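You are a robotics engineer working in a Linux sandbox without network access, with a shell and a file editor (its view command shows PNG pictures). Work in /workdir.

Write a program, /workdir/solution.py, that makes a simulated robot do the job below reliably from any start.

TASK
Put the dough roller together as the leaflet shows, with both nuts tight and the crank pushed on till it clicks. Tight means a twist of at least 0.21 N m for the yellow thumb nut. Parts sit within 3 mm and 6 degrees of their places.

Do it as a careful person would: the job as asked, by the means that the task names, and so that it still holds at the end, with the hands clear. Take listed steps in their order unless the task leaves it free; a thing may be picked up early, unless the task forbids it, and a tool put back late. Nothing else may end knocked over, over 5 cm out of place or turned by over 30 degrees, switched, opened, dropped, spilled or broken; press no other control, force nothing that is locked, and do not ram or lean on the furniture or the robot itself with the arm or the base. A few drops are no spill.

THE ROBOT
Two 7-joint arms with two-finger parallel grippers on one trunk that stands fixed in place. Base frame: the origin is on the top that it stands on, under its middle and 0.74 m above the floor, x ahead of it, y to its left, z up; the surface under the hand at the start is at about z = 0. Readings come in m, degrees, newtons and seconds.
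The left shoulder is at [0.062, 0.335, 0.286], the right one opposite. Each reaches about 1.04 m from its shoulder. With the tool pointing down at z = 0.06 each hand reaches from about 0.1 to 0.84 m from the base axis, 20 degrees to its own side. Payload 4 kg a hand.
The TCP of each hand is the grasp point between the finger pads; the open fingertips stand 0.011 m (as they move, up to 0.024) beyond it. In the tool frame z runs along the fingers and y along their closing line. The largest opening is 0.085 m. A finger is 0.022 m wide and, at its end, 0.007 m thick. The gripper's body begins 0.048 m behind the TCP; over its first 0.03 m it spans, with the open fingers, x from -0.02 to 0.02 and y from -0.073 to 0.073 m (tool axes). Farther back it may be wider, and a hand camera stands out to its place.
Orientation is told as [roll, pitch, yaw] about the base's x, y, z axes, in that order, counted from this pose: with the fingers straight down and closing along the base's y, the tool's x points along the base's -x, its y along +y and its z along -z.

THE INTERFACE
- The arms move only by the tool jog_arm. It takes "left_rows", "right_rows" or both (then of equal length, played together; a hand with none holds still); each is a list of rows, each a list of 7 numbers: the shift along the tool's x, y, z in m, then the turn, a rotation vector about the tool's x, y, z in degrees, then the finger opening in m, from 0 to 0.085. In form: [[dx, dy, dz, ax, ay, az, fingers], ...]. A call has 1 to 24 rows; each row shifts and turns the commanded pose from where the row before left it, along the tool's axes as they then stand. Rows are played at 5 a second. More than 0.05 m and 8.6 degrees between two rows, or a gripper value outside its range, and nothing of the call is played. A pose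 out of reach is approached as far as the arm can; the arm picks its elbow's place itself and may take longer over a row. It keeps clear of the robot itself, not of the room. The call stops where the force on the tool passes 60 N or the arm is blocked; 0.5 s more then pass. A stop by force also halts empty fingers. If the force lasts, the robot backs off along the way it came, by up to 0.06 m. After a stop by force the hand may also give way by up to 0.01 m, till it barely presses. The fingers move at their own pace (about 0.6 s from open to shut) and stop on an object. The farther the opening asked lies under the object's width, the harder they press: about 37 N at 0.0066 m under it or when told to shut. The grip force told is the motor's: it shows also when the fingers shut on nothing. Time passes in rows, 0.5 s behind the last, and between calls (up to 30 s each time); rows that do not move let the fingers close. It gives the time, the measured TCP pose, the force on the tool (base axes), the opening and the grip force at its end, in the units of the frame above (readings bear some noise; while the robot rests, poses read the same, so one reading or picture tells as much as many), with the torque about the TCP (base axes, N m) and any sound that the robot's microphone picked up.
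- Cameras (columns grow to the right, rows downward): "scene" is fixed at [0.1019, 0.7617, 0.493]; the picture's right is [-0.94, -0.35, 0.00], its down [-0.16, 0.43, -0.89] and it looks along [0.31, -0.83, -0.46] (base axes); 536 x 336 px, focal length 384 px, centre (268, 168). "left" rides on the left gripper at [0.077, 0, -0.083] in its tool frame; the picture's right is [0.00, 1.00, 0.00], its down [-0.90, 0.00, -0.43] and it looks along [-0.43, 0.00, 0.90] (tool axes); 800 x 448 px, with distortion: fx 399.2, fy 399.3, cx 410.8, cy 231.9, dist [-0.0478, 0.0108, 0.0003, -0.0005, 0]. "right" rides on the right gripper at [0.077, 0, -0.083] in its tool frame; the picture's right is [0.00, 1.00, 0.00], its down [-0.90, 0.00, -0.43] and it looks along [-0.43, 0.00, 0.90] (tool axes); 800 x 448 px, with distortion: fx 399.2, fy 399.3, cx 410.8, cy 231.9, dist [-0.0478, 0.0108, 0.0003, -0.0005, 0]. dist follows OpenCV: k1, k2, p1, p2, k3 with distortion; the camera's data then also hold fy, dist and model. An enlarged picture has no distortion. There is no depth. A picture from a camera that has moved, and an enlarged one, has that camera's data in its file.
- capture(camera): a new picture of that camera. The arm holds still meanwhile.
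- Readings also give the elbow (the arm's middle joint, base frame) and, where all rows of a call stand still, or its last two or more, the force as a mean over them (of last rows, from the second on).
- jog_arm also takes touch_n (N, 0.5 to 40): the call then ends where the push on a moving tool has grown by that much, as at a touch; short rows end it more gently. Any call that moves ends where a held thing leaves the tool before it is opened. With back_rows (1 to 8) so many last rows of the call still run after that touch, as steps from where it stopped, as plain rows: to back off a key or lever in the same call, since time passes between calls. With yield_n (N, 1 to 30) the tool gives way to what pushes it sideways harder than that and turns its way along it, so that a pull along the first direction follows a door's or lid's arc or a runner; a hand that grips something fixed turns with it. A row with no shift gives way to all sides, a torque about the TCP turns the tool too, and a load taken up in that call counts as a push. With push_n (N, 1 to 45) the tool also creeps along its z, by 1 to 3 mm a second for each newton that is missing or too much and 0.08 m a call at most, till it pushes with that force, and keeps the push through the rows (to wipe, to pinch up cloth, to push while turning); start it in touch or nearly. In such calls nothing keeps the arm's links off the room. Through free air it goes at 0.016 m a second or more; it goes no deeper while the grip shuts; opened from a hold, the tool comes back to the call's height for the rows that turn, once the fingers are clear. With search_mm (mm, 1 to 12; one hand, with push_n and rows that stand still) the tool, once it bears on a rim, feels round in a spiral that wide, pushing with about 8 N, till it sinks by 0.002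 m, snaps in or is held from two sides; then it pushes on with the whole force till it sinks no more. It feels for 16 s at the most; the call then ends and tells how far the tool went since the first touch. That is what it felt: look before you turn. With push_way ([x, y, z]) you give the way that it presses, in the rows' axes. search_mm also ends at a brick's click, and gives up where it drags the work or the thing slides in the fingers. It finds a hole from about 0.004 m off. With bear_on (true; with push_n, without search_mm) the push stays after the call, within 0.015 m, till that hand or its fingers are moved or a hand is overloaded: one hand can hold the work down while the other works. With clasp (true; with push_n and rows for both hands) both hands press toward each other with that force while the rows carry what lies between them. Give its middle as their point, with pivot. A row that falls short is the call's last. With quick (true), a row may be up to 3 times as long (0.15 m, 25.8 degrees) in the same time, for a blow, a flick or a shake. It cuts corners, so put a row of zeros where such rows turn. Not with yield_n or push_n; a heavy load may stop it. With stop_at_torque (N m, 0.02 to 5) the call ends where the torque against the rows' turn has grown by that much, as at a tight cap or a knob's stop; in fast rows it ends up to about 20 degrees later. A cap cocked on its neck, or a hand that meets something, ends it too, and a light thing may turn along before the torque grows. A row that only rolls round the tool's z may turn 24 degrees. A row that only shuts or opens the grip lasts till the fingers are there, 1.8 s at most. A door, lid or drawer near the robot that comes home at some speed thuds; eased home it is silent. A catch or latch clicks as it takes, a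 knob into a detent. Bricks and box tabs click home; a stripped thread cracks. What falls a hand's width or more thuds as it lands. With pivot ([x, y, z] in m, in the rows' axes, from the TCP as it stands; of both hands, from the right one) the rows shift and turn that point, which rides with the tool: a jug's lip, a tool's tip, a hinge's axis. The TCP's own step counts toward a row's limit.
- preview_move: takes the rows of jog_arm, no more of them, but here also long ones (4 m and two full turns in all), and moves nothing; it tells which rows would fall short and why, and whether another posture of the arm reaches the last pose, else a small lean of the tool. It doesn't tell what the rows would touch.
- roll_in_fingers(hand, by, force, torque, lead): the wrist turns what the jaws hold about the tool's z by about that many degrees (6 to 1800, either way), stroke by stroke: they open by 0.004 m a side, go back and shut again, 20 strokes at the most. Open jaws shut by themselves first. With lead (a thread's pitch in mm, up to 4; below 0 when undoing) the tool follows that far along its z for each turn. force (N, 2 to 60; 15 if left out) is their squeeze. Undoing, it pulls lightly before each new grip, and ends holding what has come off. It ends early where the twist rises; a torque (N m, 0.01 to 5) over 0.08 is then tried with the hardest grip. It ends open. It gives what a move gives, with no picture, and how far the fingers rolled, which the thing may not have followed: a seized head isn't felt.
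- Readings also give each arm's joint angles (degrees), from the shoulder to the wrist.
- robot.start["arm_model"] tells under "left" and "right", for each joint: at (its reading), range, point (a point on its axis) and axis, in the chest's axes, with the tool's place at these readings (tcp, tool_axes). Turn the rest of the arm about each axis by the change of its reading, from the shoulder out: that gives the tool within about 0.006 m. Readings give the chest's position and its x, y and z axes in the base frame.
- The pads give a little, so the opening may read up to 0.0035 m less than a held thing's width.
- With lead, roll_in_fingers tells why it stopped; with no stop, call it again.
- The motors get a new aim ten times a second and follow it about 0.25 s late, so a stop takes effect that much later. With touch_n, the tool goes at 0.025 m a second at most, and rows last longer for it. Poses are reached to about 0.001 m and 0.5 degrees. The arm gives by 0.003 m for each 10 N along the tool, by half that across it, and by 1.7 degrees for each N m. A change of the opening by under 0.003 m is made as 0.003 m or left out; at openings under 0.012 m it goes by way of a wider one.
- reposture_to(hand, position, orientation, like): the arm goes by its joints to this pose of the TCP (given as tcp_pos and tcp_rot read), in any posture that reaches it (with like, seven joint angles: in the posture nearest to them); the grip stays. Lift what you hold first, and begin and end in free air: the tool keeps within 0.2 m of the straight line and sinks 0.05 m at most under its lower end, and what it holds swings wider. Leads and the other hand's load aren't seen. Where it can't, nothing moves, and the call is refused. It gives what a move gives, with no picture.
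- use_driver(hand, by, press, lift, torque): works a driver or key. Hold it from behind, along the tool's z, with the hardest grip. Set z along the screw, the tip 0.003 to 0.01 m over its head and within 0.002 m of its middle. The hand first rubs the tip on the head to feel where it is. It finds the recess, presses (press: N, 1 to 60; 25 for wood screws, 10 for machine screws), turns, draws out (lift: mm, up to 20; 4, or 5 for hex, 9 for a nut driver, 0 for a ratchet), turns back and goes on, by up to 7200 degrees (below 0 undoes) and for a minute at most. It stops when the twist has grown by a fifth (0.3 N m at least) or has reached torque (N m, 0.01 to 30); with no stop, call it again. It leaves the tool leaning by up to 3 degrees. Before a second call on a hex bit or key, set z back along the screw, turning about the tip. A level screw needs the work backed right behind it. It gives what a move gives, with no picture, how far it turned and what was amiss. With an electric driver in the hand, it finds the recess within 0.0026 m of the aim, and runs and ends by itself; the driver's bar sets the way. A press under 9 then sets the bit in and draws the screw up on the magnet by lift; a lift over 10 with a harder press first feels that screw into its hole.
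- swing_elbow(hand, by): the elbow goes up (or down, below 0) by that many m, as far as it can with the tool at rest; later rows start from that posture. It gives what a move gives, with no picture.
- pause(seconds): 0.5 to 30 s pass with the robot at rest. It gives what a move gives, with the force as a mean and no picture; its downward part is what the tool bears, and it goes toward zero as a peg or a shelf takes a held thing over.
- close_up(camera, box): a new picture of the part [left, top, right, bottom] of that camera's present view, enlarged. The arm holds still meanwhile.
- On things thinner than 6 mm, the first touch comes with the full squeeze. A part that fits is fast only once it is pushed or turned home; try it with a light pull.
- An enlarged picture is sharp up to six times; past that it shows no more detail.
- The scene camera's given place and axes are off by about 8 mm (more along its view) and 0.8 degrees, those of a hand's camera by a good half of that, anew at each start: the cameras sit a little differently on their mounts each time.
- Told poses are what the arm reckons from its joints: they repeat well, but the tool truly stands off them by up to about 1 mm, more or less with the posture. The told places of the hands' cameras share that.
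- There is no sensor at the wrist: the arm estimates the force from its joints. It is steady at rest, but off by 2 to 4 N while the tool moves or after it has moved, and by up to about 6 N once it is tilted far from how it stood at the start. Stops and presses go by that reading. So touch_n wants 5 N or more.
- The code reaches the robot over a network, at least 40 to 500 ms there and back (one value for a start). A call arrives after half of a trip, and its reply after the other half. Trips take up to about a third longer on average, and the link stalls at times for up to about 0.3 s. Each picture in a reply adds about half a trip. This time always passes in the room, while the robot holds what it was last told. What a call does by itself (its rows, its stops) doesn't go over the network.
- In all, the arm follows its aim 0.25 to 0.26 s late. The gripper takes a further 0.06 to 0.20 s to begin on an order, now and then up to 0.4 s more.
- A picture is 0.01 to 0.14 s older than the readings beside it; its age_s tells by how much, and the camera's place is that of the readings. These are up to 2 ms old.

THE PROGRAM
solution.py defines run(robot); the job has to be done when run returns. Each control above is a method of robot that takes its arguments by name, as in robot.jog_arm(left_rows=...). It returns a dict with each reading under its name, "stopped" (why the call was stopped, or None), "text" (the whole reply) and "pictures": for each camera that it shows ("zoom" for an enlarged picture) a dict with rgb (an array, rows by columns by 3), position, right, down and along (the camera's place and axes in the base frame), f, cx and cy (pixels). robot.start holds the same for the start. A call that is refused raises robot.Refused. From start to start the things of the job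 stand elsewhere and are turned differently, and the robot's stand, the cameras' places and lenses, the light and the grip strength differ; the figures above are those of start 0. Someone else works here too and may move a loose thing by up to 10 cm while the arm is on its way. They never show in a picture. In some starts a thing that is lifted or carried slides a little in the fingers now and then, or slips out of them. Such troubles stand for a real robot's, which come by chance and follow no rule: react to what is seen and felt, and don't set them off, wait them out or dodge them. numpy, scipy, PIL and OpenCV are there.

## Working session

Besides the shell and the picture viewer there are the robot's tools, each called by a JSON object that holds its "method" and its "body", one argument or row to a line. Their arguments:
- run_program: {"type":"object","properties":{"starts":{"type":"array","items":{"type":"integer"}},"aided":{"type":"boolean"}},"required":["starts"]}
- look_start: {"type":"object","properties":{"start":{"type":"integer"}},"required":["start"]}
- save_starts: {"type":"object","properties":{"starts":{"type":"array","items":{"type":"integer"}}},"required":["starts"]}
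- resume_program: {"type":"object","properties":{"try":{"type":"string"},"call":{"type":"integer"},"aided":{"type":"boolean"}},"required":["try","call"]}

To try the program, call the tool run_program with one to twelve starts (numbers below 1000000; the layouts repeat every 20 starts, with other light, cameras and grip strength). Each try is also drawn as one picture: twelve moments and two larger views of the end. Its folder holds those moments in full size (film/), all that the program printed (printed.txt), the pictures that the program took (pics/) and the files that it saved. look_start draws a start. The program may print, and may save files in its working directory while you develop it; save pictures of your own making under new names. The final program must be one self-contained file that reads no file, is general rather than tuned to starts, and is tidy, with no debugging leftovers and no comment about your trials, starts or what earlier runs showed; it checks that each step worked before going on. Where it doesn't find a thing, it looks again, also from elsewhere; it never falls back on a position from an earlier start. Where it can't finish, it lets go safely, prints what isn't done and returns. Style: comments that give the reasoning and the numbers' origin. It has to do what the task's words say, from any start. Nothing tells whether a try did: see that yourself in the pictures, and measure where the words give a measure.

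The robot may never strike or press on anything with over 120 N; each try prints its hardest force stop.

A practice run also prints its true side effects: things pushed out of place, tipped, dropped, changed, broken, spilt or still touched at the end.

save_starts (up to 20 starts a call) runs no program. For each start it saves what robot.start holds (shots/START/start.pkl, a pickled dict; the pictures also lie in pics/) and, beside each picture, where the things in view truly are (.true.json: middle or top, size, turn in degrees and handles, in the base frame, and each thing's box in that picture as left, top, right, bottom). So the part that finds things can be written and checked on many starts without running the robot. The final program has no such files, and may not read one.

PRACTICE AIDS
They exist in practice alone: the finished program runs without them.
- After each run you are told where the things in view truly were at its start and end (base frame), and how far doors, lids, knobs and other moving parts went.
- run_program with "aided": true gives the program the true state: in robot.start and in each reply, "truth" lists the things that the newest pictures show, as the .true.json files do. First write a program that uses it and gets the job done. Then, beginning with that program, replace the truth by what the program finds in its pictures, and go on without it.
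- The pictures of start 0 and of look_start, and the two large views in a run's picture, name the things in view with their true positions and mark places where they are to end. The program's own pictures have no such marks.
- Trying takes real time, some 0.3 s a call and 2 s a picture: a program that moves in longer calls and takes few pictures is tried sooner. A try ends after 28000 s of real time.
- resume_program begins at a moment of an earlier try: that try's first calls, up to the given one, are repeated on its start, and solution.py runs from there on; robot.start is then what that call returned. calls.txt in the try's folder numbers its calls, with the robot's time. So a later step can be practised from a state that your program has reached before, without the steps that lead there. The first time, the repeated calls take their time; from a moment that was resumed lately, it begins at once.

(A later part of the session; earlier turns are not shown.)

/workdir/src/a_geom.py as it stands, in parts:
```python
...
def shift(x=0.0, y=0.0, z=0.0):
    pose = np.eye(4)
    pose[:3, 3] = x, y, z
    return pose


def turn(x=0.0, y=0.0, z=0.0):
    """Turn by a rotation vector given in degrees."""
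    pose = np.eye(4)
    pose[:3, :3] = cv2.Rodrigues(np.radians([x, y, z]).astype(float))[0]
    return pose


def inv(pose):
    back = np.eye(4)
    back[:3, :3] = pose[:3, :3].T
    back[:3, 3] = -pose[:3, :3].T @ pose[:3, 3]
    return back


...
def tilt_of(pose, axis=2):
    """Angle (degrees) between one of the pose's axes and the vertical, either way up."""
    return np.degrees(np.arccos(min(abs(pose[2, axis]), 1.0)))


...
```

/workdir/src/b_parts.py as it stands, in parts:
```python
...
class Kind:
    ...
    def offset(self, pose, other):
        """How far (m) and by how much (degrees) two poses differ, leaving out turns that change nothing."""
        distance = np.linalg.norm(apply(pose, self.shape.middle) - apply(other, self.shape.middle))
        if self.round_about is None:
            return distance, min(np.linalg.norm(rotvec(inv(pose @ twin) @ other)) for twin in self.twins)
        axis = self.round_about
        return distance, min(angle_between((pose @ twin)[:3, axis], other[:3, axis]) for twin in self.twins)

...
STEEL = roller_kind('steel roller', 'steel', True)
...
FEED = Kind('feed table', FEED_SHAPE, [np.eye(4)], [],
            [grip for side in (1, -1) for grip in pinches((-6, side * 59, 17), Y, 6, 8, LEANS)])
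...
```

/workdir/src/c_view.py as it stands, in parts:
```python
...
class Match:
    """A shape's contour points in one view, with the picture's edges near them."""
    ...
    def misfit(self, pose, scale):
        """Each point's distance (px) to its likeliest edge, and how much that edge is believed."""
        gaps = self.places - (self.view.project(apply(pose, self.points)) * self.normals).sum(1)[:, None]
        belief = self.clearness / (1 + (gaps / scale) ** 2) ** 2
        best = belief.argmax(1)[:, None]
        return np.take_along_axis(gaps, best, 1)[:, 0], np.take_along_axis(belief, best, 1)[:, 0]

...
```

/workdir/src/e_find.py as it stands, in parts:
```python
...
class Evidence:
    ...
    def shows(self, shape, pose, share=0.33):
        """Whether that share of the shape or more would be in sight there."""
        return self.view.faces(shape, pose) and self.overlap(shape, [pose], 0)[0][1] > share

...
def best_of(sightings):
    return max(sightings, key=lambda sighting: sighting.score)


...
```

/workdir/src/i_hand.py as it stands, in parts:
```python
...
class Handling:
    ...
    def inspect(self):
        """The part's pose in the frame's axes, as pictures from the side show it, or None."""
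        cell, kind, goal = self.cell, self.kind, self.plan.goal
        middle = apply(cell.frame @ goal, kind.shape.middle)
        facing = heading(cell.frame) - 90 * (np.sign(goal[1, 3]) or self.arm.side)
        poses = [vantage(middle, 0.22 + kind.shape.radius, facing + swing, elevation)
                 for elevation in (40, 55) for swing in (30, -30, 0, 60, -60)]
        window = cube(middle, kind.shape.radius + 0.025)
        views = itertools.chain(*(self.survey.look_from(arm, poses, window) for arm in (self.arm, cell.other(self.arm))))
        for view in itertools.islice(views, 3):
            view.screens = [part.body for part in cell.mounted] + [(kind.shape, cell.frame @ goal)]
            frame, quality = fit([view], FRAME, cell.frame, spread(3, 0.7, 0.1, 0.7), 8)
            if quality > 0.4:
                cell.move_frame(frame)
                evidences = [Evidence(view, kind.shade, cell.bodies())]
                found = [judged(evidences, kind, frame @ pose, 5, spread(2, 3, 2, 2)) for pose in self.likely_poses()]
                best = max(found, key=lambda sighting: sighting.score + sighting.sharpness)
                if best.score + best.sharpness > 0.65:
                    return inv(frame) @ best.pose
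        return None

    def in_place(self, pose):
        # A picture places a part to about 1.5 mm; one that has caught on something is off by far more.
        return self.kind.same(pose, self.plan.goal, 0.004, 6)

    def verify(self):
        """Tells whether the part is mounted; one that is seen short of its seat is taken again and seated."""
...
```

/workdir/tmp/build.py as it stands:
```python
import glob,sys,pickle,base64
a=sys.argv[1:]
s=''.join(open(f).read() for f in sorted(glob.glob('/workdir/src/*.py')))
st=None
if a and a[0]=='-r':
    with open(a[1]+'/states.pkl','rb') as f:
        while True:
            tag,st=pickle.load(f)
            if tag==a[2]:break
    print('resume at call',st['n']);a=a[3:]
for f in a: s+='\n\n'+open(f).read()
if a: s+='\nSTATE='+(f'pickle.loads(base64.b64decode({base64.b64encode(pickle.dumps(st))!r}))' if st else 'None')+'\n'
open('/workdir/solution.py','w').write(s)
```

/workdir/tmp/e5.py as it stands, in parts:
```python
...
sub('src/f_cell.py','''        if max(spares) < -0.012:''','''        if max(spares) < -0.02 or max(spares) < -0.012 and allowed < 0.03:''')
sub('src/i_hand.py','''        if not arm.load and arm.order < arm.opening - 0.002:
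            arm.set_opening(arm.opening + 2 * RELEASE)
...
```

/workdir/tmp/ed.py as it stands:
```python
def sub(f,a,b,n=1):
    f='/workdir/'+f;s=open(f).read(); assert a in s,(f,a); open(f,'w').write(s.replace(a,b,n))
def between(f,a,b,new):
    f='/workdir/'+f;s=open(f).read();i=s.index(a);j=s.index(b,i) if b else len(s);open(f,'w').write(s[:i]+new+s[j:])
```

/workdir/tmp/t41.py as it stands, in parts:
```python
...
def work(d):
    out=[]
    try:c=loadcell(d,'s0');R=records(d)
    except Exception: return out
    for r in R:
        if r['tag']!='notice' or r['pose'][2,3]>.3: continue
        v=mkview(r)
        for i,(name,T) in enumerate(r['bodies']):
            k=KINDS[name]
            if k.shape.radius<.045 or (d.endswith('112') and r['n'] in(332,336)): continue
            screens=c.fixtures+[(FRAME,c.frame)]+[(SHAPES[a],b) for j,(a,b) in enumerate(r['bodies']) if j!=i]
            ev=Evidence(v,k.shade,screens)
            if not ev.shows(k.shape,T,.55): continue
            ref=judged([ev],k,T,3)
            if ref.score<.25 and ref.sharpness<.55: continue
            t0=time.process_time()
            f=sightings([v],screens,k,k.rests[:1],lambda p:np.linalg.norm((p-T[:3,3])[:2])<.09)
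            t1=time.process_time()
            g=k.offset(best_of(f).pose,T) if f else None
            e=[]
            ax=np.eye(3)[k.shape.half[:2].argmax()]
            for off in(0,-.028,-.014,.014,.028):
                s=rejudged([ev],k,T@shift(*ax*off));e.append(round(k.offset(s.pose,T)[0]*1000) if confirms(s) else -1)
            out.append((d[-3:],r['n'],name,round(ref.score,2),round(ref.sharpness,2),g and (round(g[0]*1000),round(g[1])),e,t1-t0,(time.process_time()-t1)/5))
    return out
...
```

```bash
cd /workdir && cat > tmp/e1.py <<'E'
from ed import *
between('src/e_find.py','def improved','def slanted','''def right_way_round(evidences, sighting):
    """The feed table and the steel roller look much the same either way round. Only the holes and the long stub tell,
    so the two ways are compared by how much of their outline lies on edges, less what does not."""
    shape, turned = sighting.kind.shape, sighting.pose @ turn(z=180)
    views = [each.view for each in evidences if each.shows(shape, sighting.pose)]
    kept, other = (sum((Match(view, shape, pose, 3, 5000).misfit(pose, 1.5)[1] - 0.2).sum() for view in views)
                   for pose in (sighting.pose, turned))
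    return sighting._replace(pose=turned) if other > kept + 4 else sighting


def improved(evidences, sighting):
    """A fit may settle on a neighbouring edge, and a long part's sides fit even where it is misplaced along them. So
    the fit is begun again from all round, for as long as that does better."""
    kind, radius = sighting.kind, sighting.kind.shape.radius
    for _ in range(5):
        if sighting.score > 0.68 and radius < 0.04:
            break
        ways = [sighting.pose[:3, axis] * [side, side, 0] for axis in range(3) for side in (1, -1)
                if tilt_of(sighting.pose, axis) > 45]
        starts = [shift(*way * by) @ sighting.pose for way in ways for by in (0.007, 0.017, 0.028) if by < 0.6 * radius]
        best = best_of(judged(evidences, kind, start, 5) for start in starts)
        if best.score < sighting.score + 0.01:
            break
        sighting = best
    return right_way_round(evidences, sighting) if kind in (FEED, STEEL) else sighting


def rejudged(evidences, kind, pose):
    """The best sighting about a pose."""
    return improved(evidences, judged(evidences, kind, pose, 6))


''')
between('src/e_find.py','    found = sorted((judged(evidences, kind, pose, 3) for pose in tried)','    return [each for each in found if each.score > 0.25','''    found = []
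    for sighting in sorted((judged(evidences, kind, pose, 3) for pose in tried), key=lambda sighting: -sighting.score):
        if all(kind.offset(sighting.pose, better.pose)[0] > 0.6 * kind.shape.radius for better in found):
            found.append(improved(evidences, sighting))
''')
E
cd tmp && python3 e1.py && cd .. && cat tmp/t34.py | head -50; sed -i "s/for off in(0,-.028,-.014,.014,.028)/for off in(0,-.02,.012,.028)/" tmp/t41.py; time OMP_NUM_THREADS=1 python3 tmp/t41.py v | cut -c1-110 | head -50
```

```text
# first survey on the 20 saved layouts
from t10 import *
for d in DIRS[int(sys.argv[1])::2]:
    s=int(d.split('start')[1]);views,tr=load(d);c=mkcell(s%20,tr);true=c.loose;c.loose=[];c.fixtures.pop()
    V=[]
    for h in('left','right'):
        vs=[v for k,v in views.items() if k[0]==h and k[1][0]!='c'];hue=table_hue(vs)
        for v in vs:v.table_hue=hue
        V+=vs
    Survey(c).notice(V);o=[]
    for t in true:
        if not any(p.kind is t.kind and t.kind.same(p.pose,t.pose,.006,10) for p in c.loose):o.append(('miss',t.kind.name,t.middle[:2]))
    for p in c.loose:
        if not any(p.kind is t.kind and t.kind.same(p.pose,t.pose,.006,10) for t in true):o.append(('false',p.kind.name,p.middle[:2]))
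    print(s,len(V),o)
crank 30 global none 10 wrong 0 | true start wrong 1 | slid: wrong 3 rejected 1 of 90 t 0.2 0.22
feed table 53 global none 0 wrong 8 | true start wrong 3 | slid: wrong 19 rejected 0 of 159 t 0.35 0.24
steel roller 39 global none 4 wrong 5 | true start wrong 0 | slid: wrong 4 rejected 0 of 117 t 0.5 0.29
top plate 45 global none 2 wrong 0 | true start wrong 0 | slid: wrong 6 rejected 0 of 135 t 0.3 0.24
wooden roller 21 global none 2 wrong 0 | true start wrong 1 | slid: wrong 3 rejected 0 of 63 t 0.44 0.27
104 87 wooden roller 0.52 0.63 None [6, 6, 6, 6]
104 582 feed table 0.51 0.64 (6, 180) [0, 1, 1, 6]
104 582 crank 0.38 0.56 None [0, 1, 7, 3]
104 602 feed table 0.54 0.67 (6, 180) [0, 1, 0, 0]
104 688 feed table 0.54 0.68 (6, 180) [1, 1, 1, 1]
104 708 feed table 0.52 0.65 (6, 180) [0, 1, 1, 2]
104 1199 feed table 0.34 0.54 (22, 180) [0, 0, 0, 0]
104 1972 feed table 0.46 0.52 (0, 0) [0, 0, 7, 0]
104 2044 steel roller 0.44 0.58 (0, 0) [0, 2, 9, 2]
104 2073 steel roller 0.4 0.6 (30, 180) [0, 0, 2, 0]
104 2123 steel roller 0.34 0.38 (1, 0) [1, 1, 10, 1]
105 301 feed table 0.59 0.49 (1, 0) [1, 7, 7, 1]
105 767 feed table 0.52 0.57 (9, 0) [0, 0, 0, 0]
105 796 steel roller 0.45 0.56 (28, 180) [0, 28, 28, 0]
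105 842 steel roller 0.43 0.63 (30, 180) [0, 0, 2, 0]
109 130 steel roller 0.46 0.58 (28, 179) [0, 3, 0, 3]
109 344 feed table 0.37 0.62 (4, 0) [3, 6, 7, 6]
109 344 top plate 0.32 0.67 None [3, 6, 39, 47]
109 372 feed table 0.41 0.67 (1, 0) [1, 6, 5, 1]
109 372 top plate 0.33 0.63 None [5, 9, 40, 48]
109 372 crank 0.25 0.44 None [10, 19, 17, -1]
109 439 feed table 0.41 0.55 (3, 0) [1, 7, 10, 8]
109 601 feed table 0.52 0.48 (18, 0) [18, 18, 18, 18]
109 681 feed table 0.44 0.33 (9, 0) [9, 9, 9, 9]
109 685 feed table 0.5 0.35 (6, 0) [6, 6, 6, 4]
114 127 steel roller 0.48 0.51 (28, 178) [0, 2, 0, 0]
real	2m42.063s
user	5m18.116s
sys	0m1.006s
```

```bash
cd /workdir && cat > tmp/e1.py <<'E'
from ed import *
between('src/e_find.py','    shape, turned = sighting.kind.shape','def improved','''    kind, shape = sighting.kind, sighting.kind.shape
    turned = judged(evidences, kind, sighting.pose @ turn(z=180), 7)
    views = [each.view for each in evidences if each.shows(shape, sighting.pose)]
    kept, other = (sum((Match(view, shape, pose, 3, 5000).misfit(pose, 1.5)[1] - 0.2).sum() for view in views)
                   for pose in (sighting.pose, turned.pose))
    return turned if other > kept + 5 else sighting


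''')
sub('src/e_find.py','''        if all(kind.offset(sighting.pose, better.pose)[0] > 0.6 * kind.shape.radius for better in found):
''','''        if sighting.score > 0.23 and all(kind.offset(sighting.pose, better.pose)[0] > 0.6 * kind.shape.radius
                                         for better in found):
''')
E
cd tmp && python3 e1.py && cd .. && export OMP_NUM_THREADS=1 && time python3 tmp/t41.py v | cut -c1-110 | grep -v '^109' | head -40; time (python3 tmp/t34.py 0 > tmp/o0 & python3 tmp/t34.py 1 > tmp/o1; wait); cat tmp/o0 tmp/o1 | sed 's/array//g' | cut -c1-200
```

```text
crank 30 global none 10 wrong 0 | true start wrong 1 | slid: wrong 3 rejected 1 of 90 t 0.19 0.22
feed table 53 global none 0 wrong 8 | true start wrong 3 | slid: wrong 19 rejected 0 of 159 t 0.38 0.26
steel roller 39 global none 7 wrong 7 | true start wrong 0 | slid: wrong 4 rejected 0 of 117 t 0.46 0.32
top plate 45 global none 2 wrong 0 | true start wrong 0 | slid: wrong 6 rejected 0 of 135 t 0.31 0.24
wooden roller 21 global none 4 wrong 0 | true start wrong 1 | slid: wrong 3 rejected 0 of 63 t 0.4 0.28
104 87 wooden roller 0.52 0.63 None [6, 6, 6, 6]
104 87 steel roller 0.39 0.66 (30, 180) [0, 0, 0, 0]
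104 582 feed table 0.51 0.64 (6, 180) [0, 1, 1, 6]
104 582 crank 0.38 0.56 None [0, 1, 7, 3]
104 602 feed table 0.54 0.67 (6, 180) [0, 1, 0, 0]
104 688 feed table 0.54 0.68 (6, 180) [1, 1, 1, 1]
104 708 feed table 0.52 0.65 (6, 180) [0, 1, 1, 2]
104 1199 feed table 0.34 0.54 (22, 180) [0, 0, 0, 0]
104 1430 steel roller 0.45 0.55 (30, 180) [0, 0, 0, 0]
104 1972 feed table 0.46 0.52 (0, 0) [0, 0, 7, 0]
104 2044 steel roller 0.44 0.58 (0, 0) [0, 2, 9, 2]
104 2073 steel roller 0.4 0.6 (30, 180) [0, 0, 2, 0]
104 2123 steel roller 0.34 0.38 (1, 0) [1, 1, 10, 1]
105 301 feed table 0.59 0.49 (1, 0) [1, 7, 7, 1]
105 767 feed table 0.52 0.57 (9, 180) [0, 0, 0, 0]
105 796 steel roller 0.45 0.56 (28, 180) [0, 2, 2, 0]
105 842 steel roller 0.43 0.63 (30, 180) [0, 0, 2, 0]
105 900 steel roller 0.45 0.61 None [0, 0, 30, 0]
112 122 steel roller 0.44 0.45 (2, 0) [2, 2, 2, 28]
114 127 steel roller 0.48 0.51 (28, 178) [0, 2, 0, 0]
23 11 []
27 11 []
34 11 []
37 11 []
41 11 []
25 11 []
31 11 []
36 11 []
39 11 []
real	2m50.555s
user	5m31.709s
sys	0m1.023s

real	3m32.219s
user	6m20.182s
sys	0m0.993s
```

```bash
cd /workdir && python3 tmp/show.py runs/021_start104 2 582 568 && cp tmp/a.png tmp/b.png && python3 tmp/show.py runs/023_start109 2 601 681 && python3 -c "
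import cv2,numpy as np
cv2.imwrite('tmp/a.png',np.vstack([cv2.imread('tmp/b.png'),cv2.imread('tmp/a.png')]))"
```

```text
(no output)
```

View /workdir/tmp/a.png

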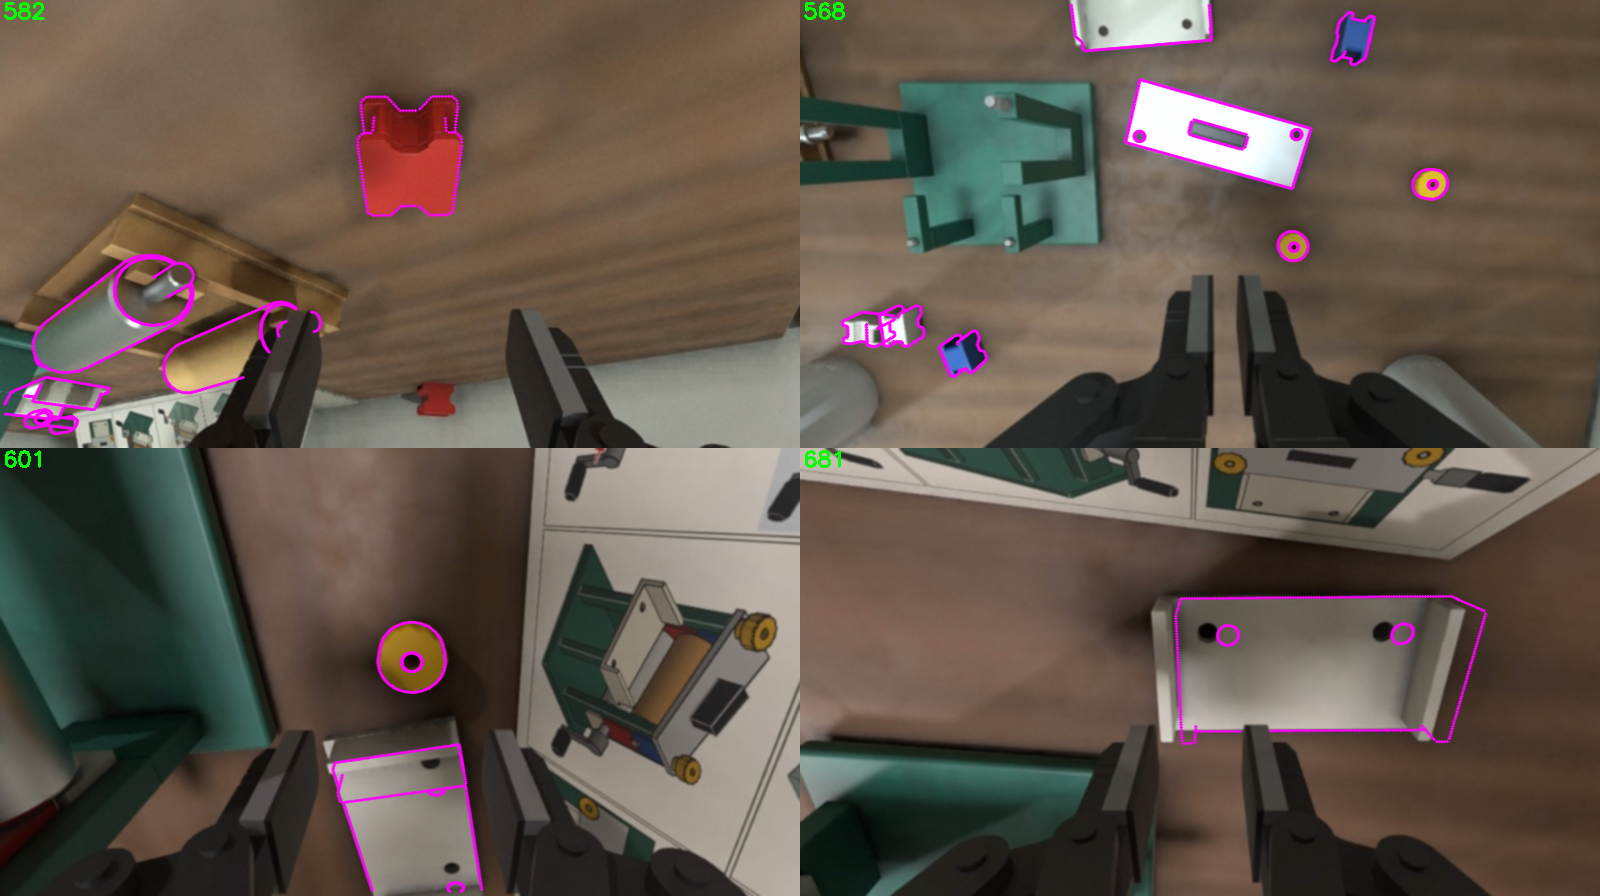

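```bash
cd /workdir && cat > tmp/e1.py <<'E'
from ed import *
sub('src/i_hand.py','''        for view in itertools.islice(views, 3):
            view.screens = [part.body for part in cell.mounted] + [(kind.shape, cell.frame @ goal)]
''','''        empty = 0
        for view in itertools.islice(views, 5):
            view.screens = [part.body for part in cell.mounted] + [(kind.shape, cell.frame @ goal)]
''')
sub('src/i_hand.py','''                if best.score + best.sharpness > 0.65:
                    return inv(frame) @ best.pose
        return None
''','''                if best.score + best.sharpness > 0.65:
                    return inv(frame) @ best.pose
                empty += evidences[0].shows(kind.shape, best.pose) and best.score + best.sharpness < 0.4
            # Two pictures of an empty seat outweigh what the hand has felt.
            if empty == 2:
                self.felt_home = False
                break
        return None
''')
E
cd tmp && python3 e1.py && cd .. && python3 tmp/build.py tmp/spy.py tmp/tail_f.py
```

```text
(no output)
```

{"method": "run_program", "body": {
  "starts": [112,115,116,117,118,119],
  "aided": true
}}

```text
start 112: the program ran to its end; ended at 1569 s after 534 calls; force stops 0; side effects: none; picture: runs/025_start112/film.png
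truly, at the start (base frame, m): white bearing block middle [0.245, 0.151, 0.013], turned -29.0 degrees; white bearing block middle [0.448, -0.459, 0.013], turned -14.0 degrees; red bearing block middle [0.23, 0.377, 0.021], turned 26.0 degrees; red bearing block middle [0.238, -0.229, 0.021], turned -109.0 degrees; blue bearing block middle [0.187, -0.091, 0.015], turned -125.0 degrees; blue bearing block middle [0.294, -0.228, 0.015], turned 16.0 degrees; steel roller middle [0.379, 0.229, 0.034], turned 11.0 degrees; wooden roller middle [0.455, 0.259, 0.034], turned 11.0 degrees; top plate middle [0.249, -0.441, 0.015], turned -159.0 degrees; feed table middle [0.461, -0.225, 0.013], turned -138.0 degrees; crank middle [0.533, -0.369, 0.012], turned -1.0 degrees; yellow thumb nut middle [0.103, -0.146, 0.009], turned -149.0 degrees; yellow thumb nut middle [0.313, -0.319, 0.009], turned 164.0 degrees; leaflet middle [0.647, -0.053, 0.133], turned -91.0 degrees; dough roller frame middle [0.315, -0.04, 0.084], turned -90.0 degrees; roller rest middle [0.416, 0.251, 0.018], turned -79.0 degrees
truly, at the end (base frame, m): white bearing block middle [0.335, -0.115, 0.063], turned -91.0 degrees; white bearing block middle [0.335, 0.036, 0.063], turned 90.0 degrees; red bearing block middle [0.336, -0.115, 0.098], turned 90.0 degrees; blue bearing block middle [0.336, -0.115, 0.134], turned 90.0 degrees; steel roller middle [0.335, -0.054, 0.076], turned -180.0 degrees; wooden roller middle [0.336, -0.04, 0.119], turned 177.0 degrees; top plate middle [0.335, -0.04, 0.164], turned 90.0 degrees; feed table middle [0.274, -0.039, 0.103], turned -90.0 degrees; crank middle [0.335, -0.179, 0.051], turned 179.0 degrees; yellow thumb nut middle [0.313, 0.035, 0.166],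 turned -172.0 degrees; yellow thumb nut middle [0.357, -0.115, 0.166], turned 171.0 degrees
The dough roller is put together.

start 115: the program ran to its end; ended at 1723 s after 717 calls; force stops 0; side effects: none; picture: runs/025_start115/film.png
truly, at the start (base frame, m): white bearing block middle [0.247, 0.387, 0.013], turned 134.0 degrees; white bearing block middle [0.129, -0.104, 0.013], turned 173.0 degrees; red bearing block middle [0.177, 0.447, 0.021], turned 176.0 degrees; red bearing block middle [0.063, -0.156, 0.021], turned 41.0 degrees; blue bearing block middle [0.098, 0.182, 0.015], turned -40.0 degrees; blue bearing block middle [0.482, -0.351, 0.015], turned 81.0 degrees; steel roller middle [0.338, 0.378, 0.034], turned 2.0 degrees; wooden roller middle [0.418, 0.396, 0.034], turned 2.0 degrees; top plate middle [0.329, -0.099, 0.015], turned -92.0 degrees; feed table middle [0.426, 0.058, 0.013], turned -82.0 degrees; crank middle [0.418, -0.195, 0.012], turned -3.0 degrees; yellow thumb nut middle [0.106, 0.01, 0.009], turned -16.0 degrees; yellow thumb nut middle [0.449, -0.105, 0.009], turned -176.0 degrees; leaflet middle [0.594, 0.11, 0.133], turned -90.0 degrees; roller rest middle [0.378, 0.394, 0.018], turned -88.0 degrees; dough roller frame middle [0.265, 0.11, 0.084], turned -90.0 degrees
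truly, at the end (base frame, m): white bearing block middle [0.285, 0.186, 0.063], turned 90.0 degrees; white bearing block middle [0.285, 0.035, 0.063], turned 90.0 degrees; red bearing block middle [0.285, 0.035, 0.098], turned -90.0 degrees; red bearing block middle [0.285, 0.186, 0.098], turned -90.0 degrees; blue bearing block middle [0.284, 0.035, 0.134], turned -90.0 degrees; steel roller middle [0.284, 0.097, 0.076], turned 180.0 degrees; wooden roller middle [0.285, 0.11, 0.119], turned 176.0 degrees; top plate middle [0.285, 0.111, 0.165], turned -90.0 degrees; feed table middle [0.224, 0.11, 0.103], turned -90.0 degrees; crank middle [0.283, -0.027, 0.051], turned 179.0 degrees; yellow thumb nut middle [0.307, 0.035, 0.166], turned -120.0 degrees; yellow thumb nut middle [0.263, 0.185, 0.166], turned 164.0 degrees; roller rest middle [0.379, 0.394, 0.018], turned -88.0 degrees
Trouble: the left arm stopped on its way: stopped (left hand): the held thing left the tool; the commanded pose is now the measured one.
Trouble: the left arm stopped on its way: stopped (left hand): the held thing left the tool; the commanded pose is now the measured one.
Trouble: the left arm stopped on its way: stopped (left hand): the held thing left the tool; the commanded pose is now the measured one.
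The dough roller is put together.

start 116: the program ran to its end; ended at 1466 s after 507 calls; force stops 0; side effects: none; picture: runs/025_start116/film.png
truly, at the start (base frame, m): white bearing block middle [0.483, 0.065, 0.013], turned 6.0 degrees; white bearing block middle [0.234, -0.106, 0.013], turned -157.0 degrees; red bearing block middle [0.19, 0.238, 0.021], turned -137.0 degrees; red bearing block middle [0.15, 0.129, 0.021], turned -41.0 degrees; blue bearing block middle [0.291, 0.514, 0.015], turned -47.0 degrees; blue bearing block middle [0.458, -0.367, 0.015], turned 84.0 degrees; steel roller middle [0.369, 0.375, 0.034], turned -1.0 degrees; wooden roller middle [0.449, 0.389, 0.034], turned -1.0 degrees; top plate middle [0.417, -0.107, 0.015], turned -169.0 degrees; feed table middle [0.245, -0.324, 0.013], turned 10.0 degrees; crank middle [0.4, -0.238, 0.012], turned -34.0 degrees; yellow thumb nut middle [0.137, -0.144, 0.009], turned 56.0 degrees; yellow thumb nut middle [0.406, -0.016, 0.009], turned -17.0 degrees; roller rest middle [0.409, 0.389, 0.018], turned -91.0 degrees; leaflet middle [0.639, 0.119, 0.133], turned -93.0 degrees; dough roller frame middle [0.315, 0.11, 0.084], turned -90.0 degrees
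truly, at the end (base frame, m): white bearing block middle [0.336, 0.036, 0.063], turned 90.0 degrees; white bearing block middle [0.335, 0.186, 0.063], turned -90.0 degrees; red bearing block middle [0.336, 0.035, 0.098], turned 90.0 degrees; blue bearing block middle [0.336, 0.035, 0.134], turned 90.0 degrees; steel roller middle [0.335, 0.097, 0.076], turned -180.0 degrees; wooden roller middle [0.336, 0.109, 0.119], turned 176.0 degrees; top plate middle [0.335, 0.11, 0.165], turned -90.0 degrees; feed table middle [0.273, 0.111, 0.103], turned -90.0 degrees; crank middle [0.335, -0.028, 0.051], turned 180.0 degrees; yellow thumb nut middle [0.313, 0.185, 0.166], turned 36.0 degrees; yellow thumb nut middle [0.356, 0.035, 0.166], turned -36.0 degrees; roller rest middle [0.409, 0.389, 0.018], turned -91.0 degrees
Trouble: the steel roller lies otherwise than it seemed.
The dough roller is put together.

start 117: the program ran to its end; ended at 1451 s after 533 calls; force stops 0; side effects: none; picture: runs/025_start117/film.png
truly, at the start (base frame, m): white bearing block middle [0.357, -0.073, 0.013], turned -34.0 degrees; white bearing block middle [0.123, 0.229, 0.013], turned -28.0 degrees; red bearing block middle [0.025, 0.455, 0.021], turned 29.0 degrees; red bearing block middle [0.121, 0.098, 0.021], turned -24.0 degrees; blue bearing block middle [0.023, 0.163, 0.015], turned -19.0 degrees; blue bearing block middle [0.115, 0.023, 0.015], turned 164.0 degrees; steel roller middle [0.273, 0.35, 0.034], turned -26.0 degrees; wooden roller middle [0.352, 0.328, 0.034], turned -26.0 degrees; top plate middle [0.165, -0.166, 0.015], turned 158.0 degrees; feed table middle [0.423, 0.129, 0.013], turned 101.0 degrees; crank middle [0.385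, -0.245, 0.012], turned -8.0 degrees; yellow thumb nut middle [0.311, -0.178, 0.009], turned -87.0 degrees; yellow thumb nut middle [0.239, -0.299, 0.009], turned 53.0 degrees; roller rest middle [0.316, 0.346, 0.018], turned -116.0 degrees; leaflet middle [0.59, 0.11, 0.133], turned -89.0 degrees; dough roller frame middle [0.265, 0.11, 0.084], turned -90.0 degrees
truly, at the end (base frame, m): white bearing block middle [0.285, 0.186, 0.063], turned -90.0 degrees; white bearing block middle [0.285, 0.035, 0.063], turned -90.0 degrees; red bearing block middle [0.285, 0.035, 0.098], turned -90.0 degrees; red bearing block middle [0.285, 0.186, 0.098], turned -90.0 degrees; blue bearing block middle [0.285, 0.035, 0.134], turned -90.0 degrees; steel roller middle [0.284, 0.097, 0.076], turned 180.0 degrees; wooden roller middle [0.285, 0.111, 0.119], turned 177.0 degrees; top plate middle [0.286, 0.11, 0.165], turned 90.0 degrees; feed table middle [0.223, 0.111, 0.103], turned -90.0 degrees; crank middle [0.284, -0.027, 0.051], turned 178.0 degrees; yellow thumb nut middle [0.307, 0.035, 0.166], turned 37.0 degrees; roller rest middle [0.313, 0.347, 0.018], turned -114.0 degrees
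Trouble: the thumb nut lies otherwise than it seemed.
The dough roller is put together.

start 118: the program ran to its end; ended at 1372 s after 537 calls; force stops 0; side effects: none; picture: runs/025_start118/film.png
truly, at the start (base frame, m): white bearing block middle [0.164, 0.137, 0.013], turned 100.0 degrees; white bearing block middle [0.472, 0.044, 0.013], turned 110.0 degrees; red bearing block middle [0.515, 0.388, 0.021], turned -18.0 degrees; red bearing block middle [0.23, -0.292, 0.021], turned 102.0 degrees; blue bearing block middle [0.611, -0.196, 0.015], turned -78.0 degrees; steel roller middle [0.3, 0.32, 0.034], turned 11.0 degrees; wooden roller middle [0.376, 0.35, 0.034], turned 11.0 degrees; top plate middle [0.153, -0.172, 0.015], turned -10.0 degrees; feed table middle [0.401, -0.133, 0.013], turned -58.0 degrees; crank middle [0.475, -0.277, 0.012], turned 13.0 degrees; yellow thumb nut middle [0.472, -0.36, 0.009], turned -158.0 degrees; yellow thumb nut middle [0.143, 0.045, 0.009], turned -47.0 degrees; leaflet middle [0.636, 0.066, 0.133], turned -85.0 degrees; roller rest middle [0.336, 0.342, 0.018], turned -79.0 degrees; dough roller frame middle [0.315, 0.06, 0.084], turned -90.0 degrees
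truly, at the end (base frame, m): white bearing block middle [0.336, -0.015, 0.063], turned -89.0 degrees; white bearing block middle [0.335, 0.136, 0.063], turned 90.0 degrees; red bearing block middle [0.335, 0.136, 0.098], turned 90.0 degrees; red bearing block middle [0.335, -0.016, 0.098], turned 90.0 degrees; blue bearing block middle [0.335, -0.015, 0.134], turned -90.0 degrees; steel roller middle [0.335, 0.046, 0.076], turned -180.0 degrees; wooden roller middle [0.336, 0.059, 0.119], turned 177.0 degrees; top plate middle [0.335, 0.061, 0.165], turned 90.0 degrees; feed table middle [0.273, 0.061, 0.103], turned -90.0 degrees; crank middle [0.335, -0.078, 0.051], turned 179.0 degrees; roller rest middle [0.336, 0.342, 0.018], turned -79.0 degrees
The dough roller is put together.

start 119: the program ran to its end; ended at 1523 s after 537 calls; force stops 0; side effects: none; picture: runs/025_start119/film.png
truly, at the start (base frame, m): white bearing block middle [0.232, 0.204, 0.013], turned 104.0 degrees; white bearing block middle [0.482, 0.212, 0.013], turned 172.0 degrees; red bearing block middle [0.142, 0.227, 0.021], turned -175.0 degrees; red bearing block middle [0.379, -0.269, 0.021], turned 169.0 degrees; blue bearing block middle [0.234, 0.266, 0.015], turned 8.0 degrees; blue bearing block middle [0.173, -0.005, 0.015], turned 102.0 degrees; steel roller middle [0.377, 0.361, 0.034], turned -22.0 degrees; wooden roller middle [0.457, 0.344, 0.034], turned -22.0 degrees; top plate middle [0.228, -0.196, 0.015], turned -11.0 degrees; feed table middle [0.413, -0.155, 0.013], turned -107.0 degrees; crank middle [0.597, -0.214, 0.012], turned 35.0 degrees; yellow thumb nut middle [0.595, -0.335, 0.009], turned -13.0 degrees; leaflet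 middle [0.645, 0.063, 0.133], turned -90.0 degrees; dough roller frame middle [0.315, 0.06, 0.084], turned -90.0 degrees; roller rest middle [0.42, 0.36, 0.018], turned -112.0 degrees
truly, at the end (base frame, m): white bearing block middle [0.335, -0.015, 0.063], turned 90.0 degrees; white bearing block middle [0.335, 0.136, 0.063], turned -90.0 degrees; red bearing block middle [0.335, -0.015, 0.098], turned 90.0 degrees; red bearing block middle [0.335, 0.136, 0.098], turned -90.0 degrees; blue bearing block middle [0.335, -0.015, 0.134], turned -90.0 degrees; blue bearing block middle [0.335, 0.136, 0.134], turned 90.0 degrees; steel roller middle [0.335, 0.046, 0.076], turned -180.0 degrees; wooden roller middle [0.336, 0.059, 0.119], turned 4.0 degrees; top plate middle [0.335, 0.06, 0.165], turned 90.0 degrees; feed table middle [0.272, 0.061, 0.103], turned -90.0 degrees; crank middle [0.335, -0.078, 0.051], turned 179.0 degrees; yellow thumb nut middle [0.357, -0.015, 0.166], turned 95.0 degrees; yellow thumb nut middle [0.313, 0.135, 0.166], turned -18.0 degrees; roller rest middle [0.419, 0.36, 0.018], turned -112.0 degrees
The dough roller is put together.
```

```bash
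cd /workdir && for s in 115 116 117; do echo == $s; tmp/ev runs/025_start$s 130 | grep -v -E '^PLAN.*rank 0 tilt [0-9]+ [0-9.]+s$'; done; grep -h -A1 'INSPECT thumb' runs/025_start11[78]/log.txt | sed -E 's/array//g; s/ +/ /g' | cut -c1-150; python3 -c "
import cv2,numpy as np
ims=[cv2.imread(f'runs/025_start{s}/film.png')[600:,:] for s in (117,118)]
cv2.imwrite('tmp/a.png',np.vstack(ims))"
```

```text
== 115
PRINT the left arm stopped on its way: stopped (left hand): the held thing left the tool; the commanded pose is now the measured o
EXAMINE white block [328 122 25 ] -> white block [327 122 25 ] 2 121
PLAN white block left 11 [327 122 25 ] rank 2 tilt 45 table 2.8s
EXAMINE white block [478 575 15] -> white block [479 577 13 ] 0 150
PRINT the left arm stopped on its way: stopped (left hand): the held thing left the tool; the commanded pose is now the measured o
EXAMINE red block [137 -61 21 ] -> red block [137 -61 21 ] 0 17
PLAN thumb nut left 2 [106 10 9. ] rank 0 tilt 15 table 5.6s
PRINT the left arm stopped on its way: stopped (left hand): the held thing left the tool; the commanded pose is now the measured o
EXAMINE thumb nut [211 634 9. ] -> thumb nut [211 633 9. ] 2 179
PLAN thumb nut left 25 [211 633 9. ] rank 2 tilt 30 table 2.0s
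EXAMINE thumb nut [ 236 -220 16] -> thumb nut [ 236 -221 14] 1 -58
PLAN thumb nut right 9 [ 236 -221 14] rank 1 tilt 45 table 1.9s
EXAMINE thumb nut [ 490 -308 11 ] -> thumb nut [ 491 -306 9. ] 0 -5
PRINT The dough roller is put together.
== 116
PRINT the steel roller lies otherwise than it seemed.
PRINT The dough roller is put together.
== 117
PLAN thumb nut left 2 [ 238 -300 9. ] rank 0 tilt 15 table 13.0s
PRINT the thumb nut lies otherwise than it seemed.
PRINT The dough roller is put together.
INSPECT thumb nut (([-0.31, 0.05, 0.03]), ([0.53, 0.78, 0.11])) frame [265.23 110.05] 0.1
 TRUTH yellow thumb nut [0.263, 0.185, 0.166] -114.0 0
--
INSPECT thumb nut (([ 0.29, -0.05, -0.15]), ([-0.52, -0.89, 0.19])) frame [265.01 110.91] 0.1
 TRUTH yellow thumb nut [0.263, 0.185, 0.166] -113.0 0
--
INSPECT thumb nut (([ 0.06, 0.01, -0.45]), ([ 0.96, 0.61, -0.06])) frame [315.15 60.1 ] 0.1
 TRUTH yellow thumb nut [0.472, -0.36, 0.009] -158.0 0
--
INSPECT thumb nut (([ 0.13, -0.08, -0.33]), ([-0.82, -0.67, 0.07])) frame [314.76 61.53] 0.1
 TRUTH yellow thumb nut [0.357, -0.015, 0.166] 180.0 0
```

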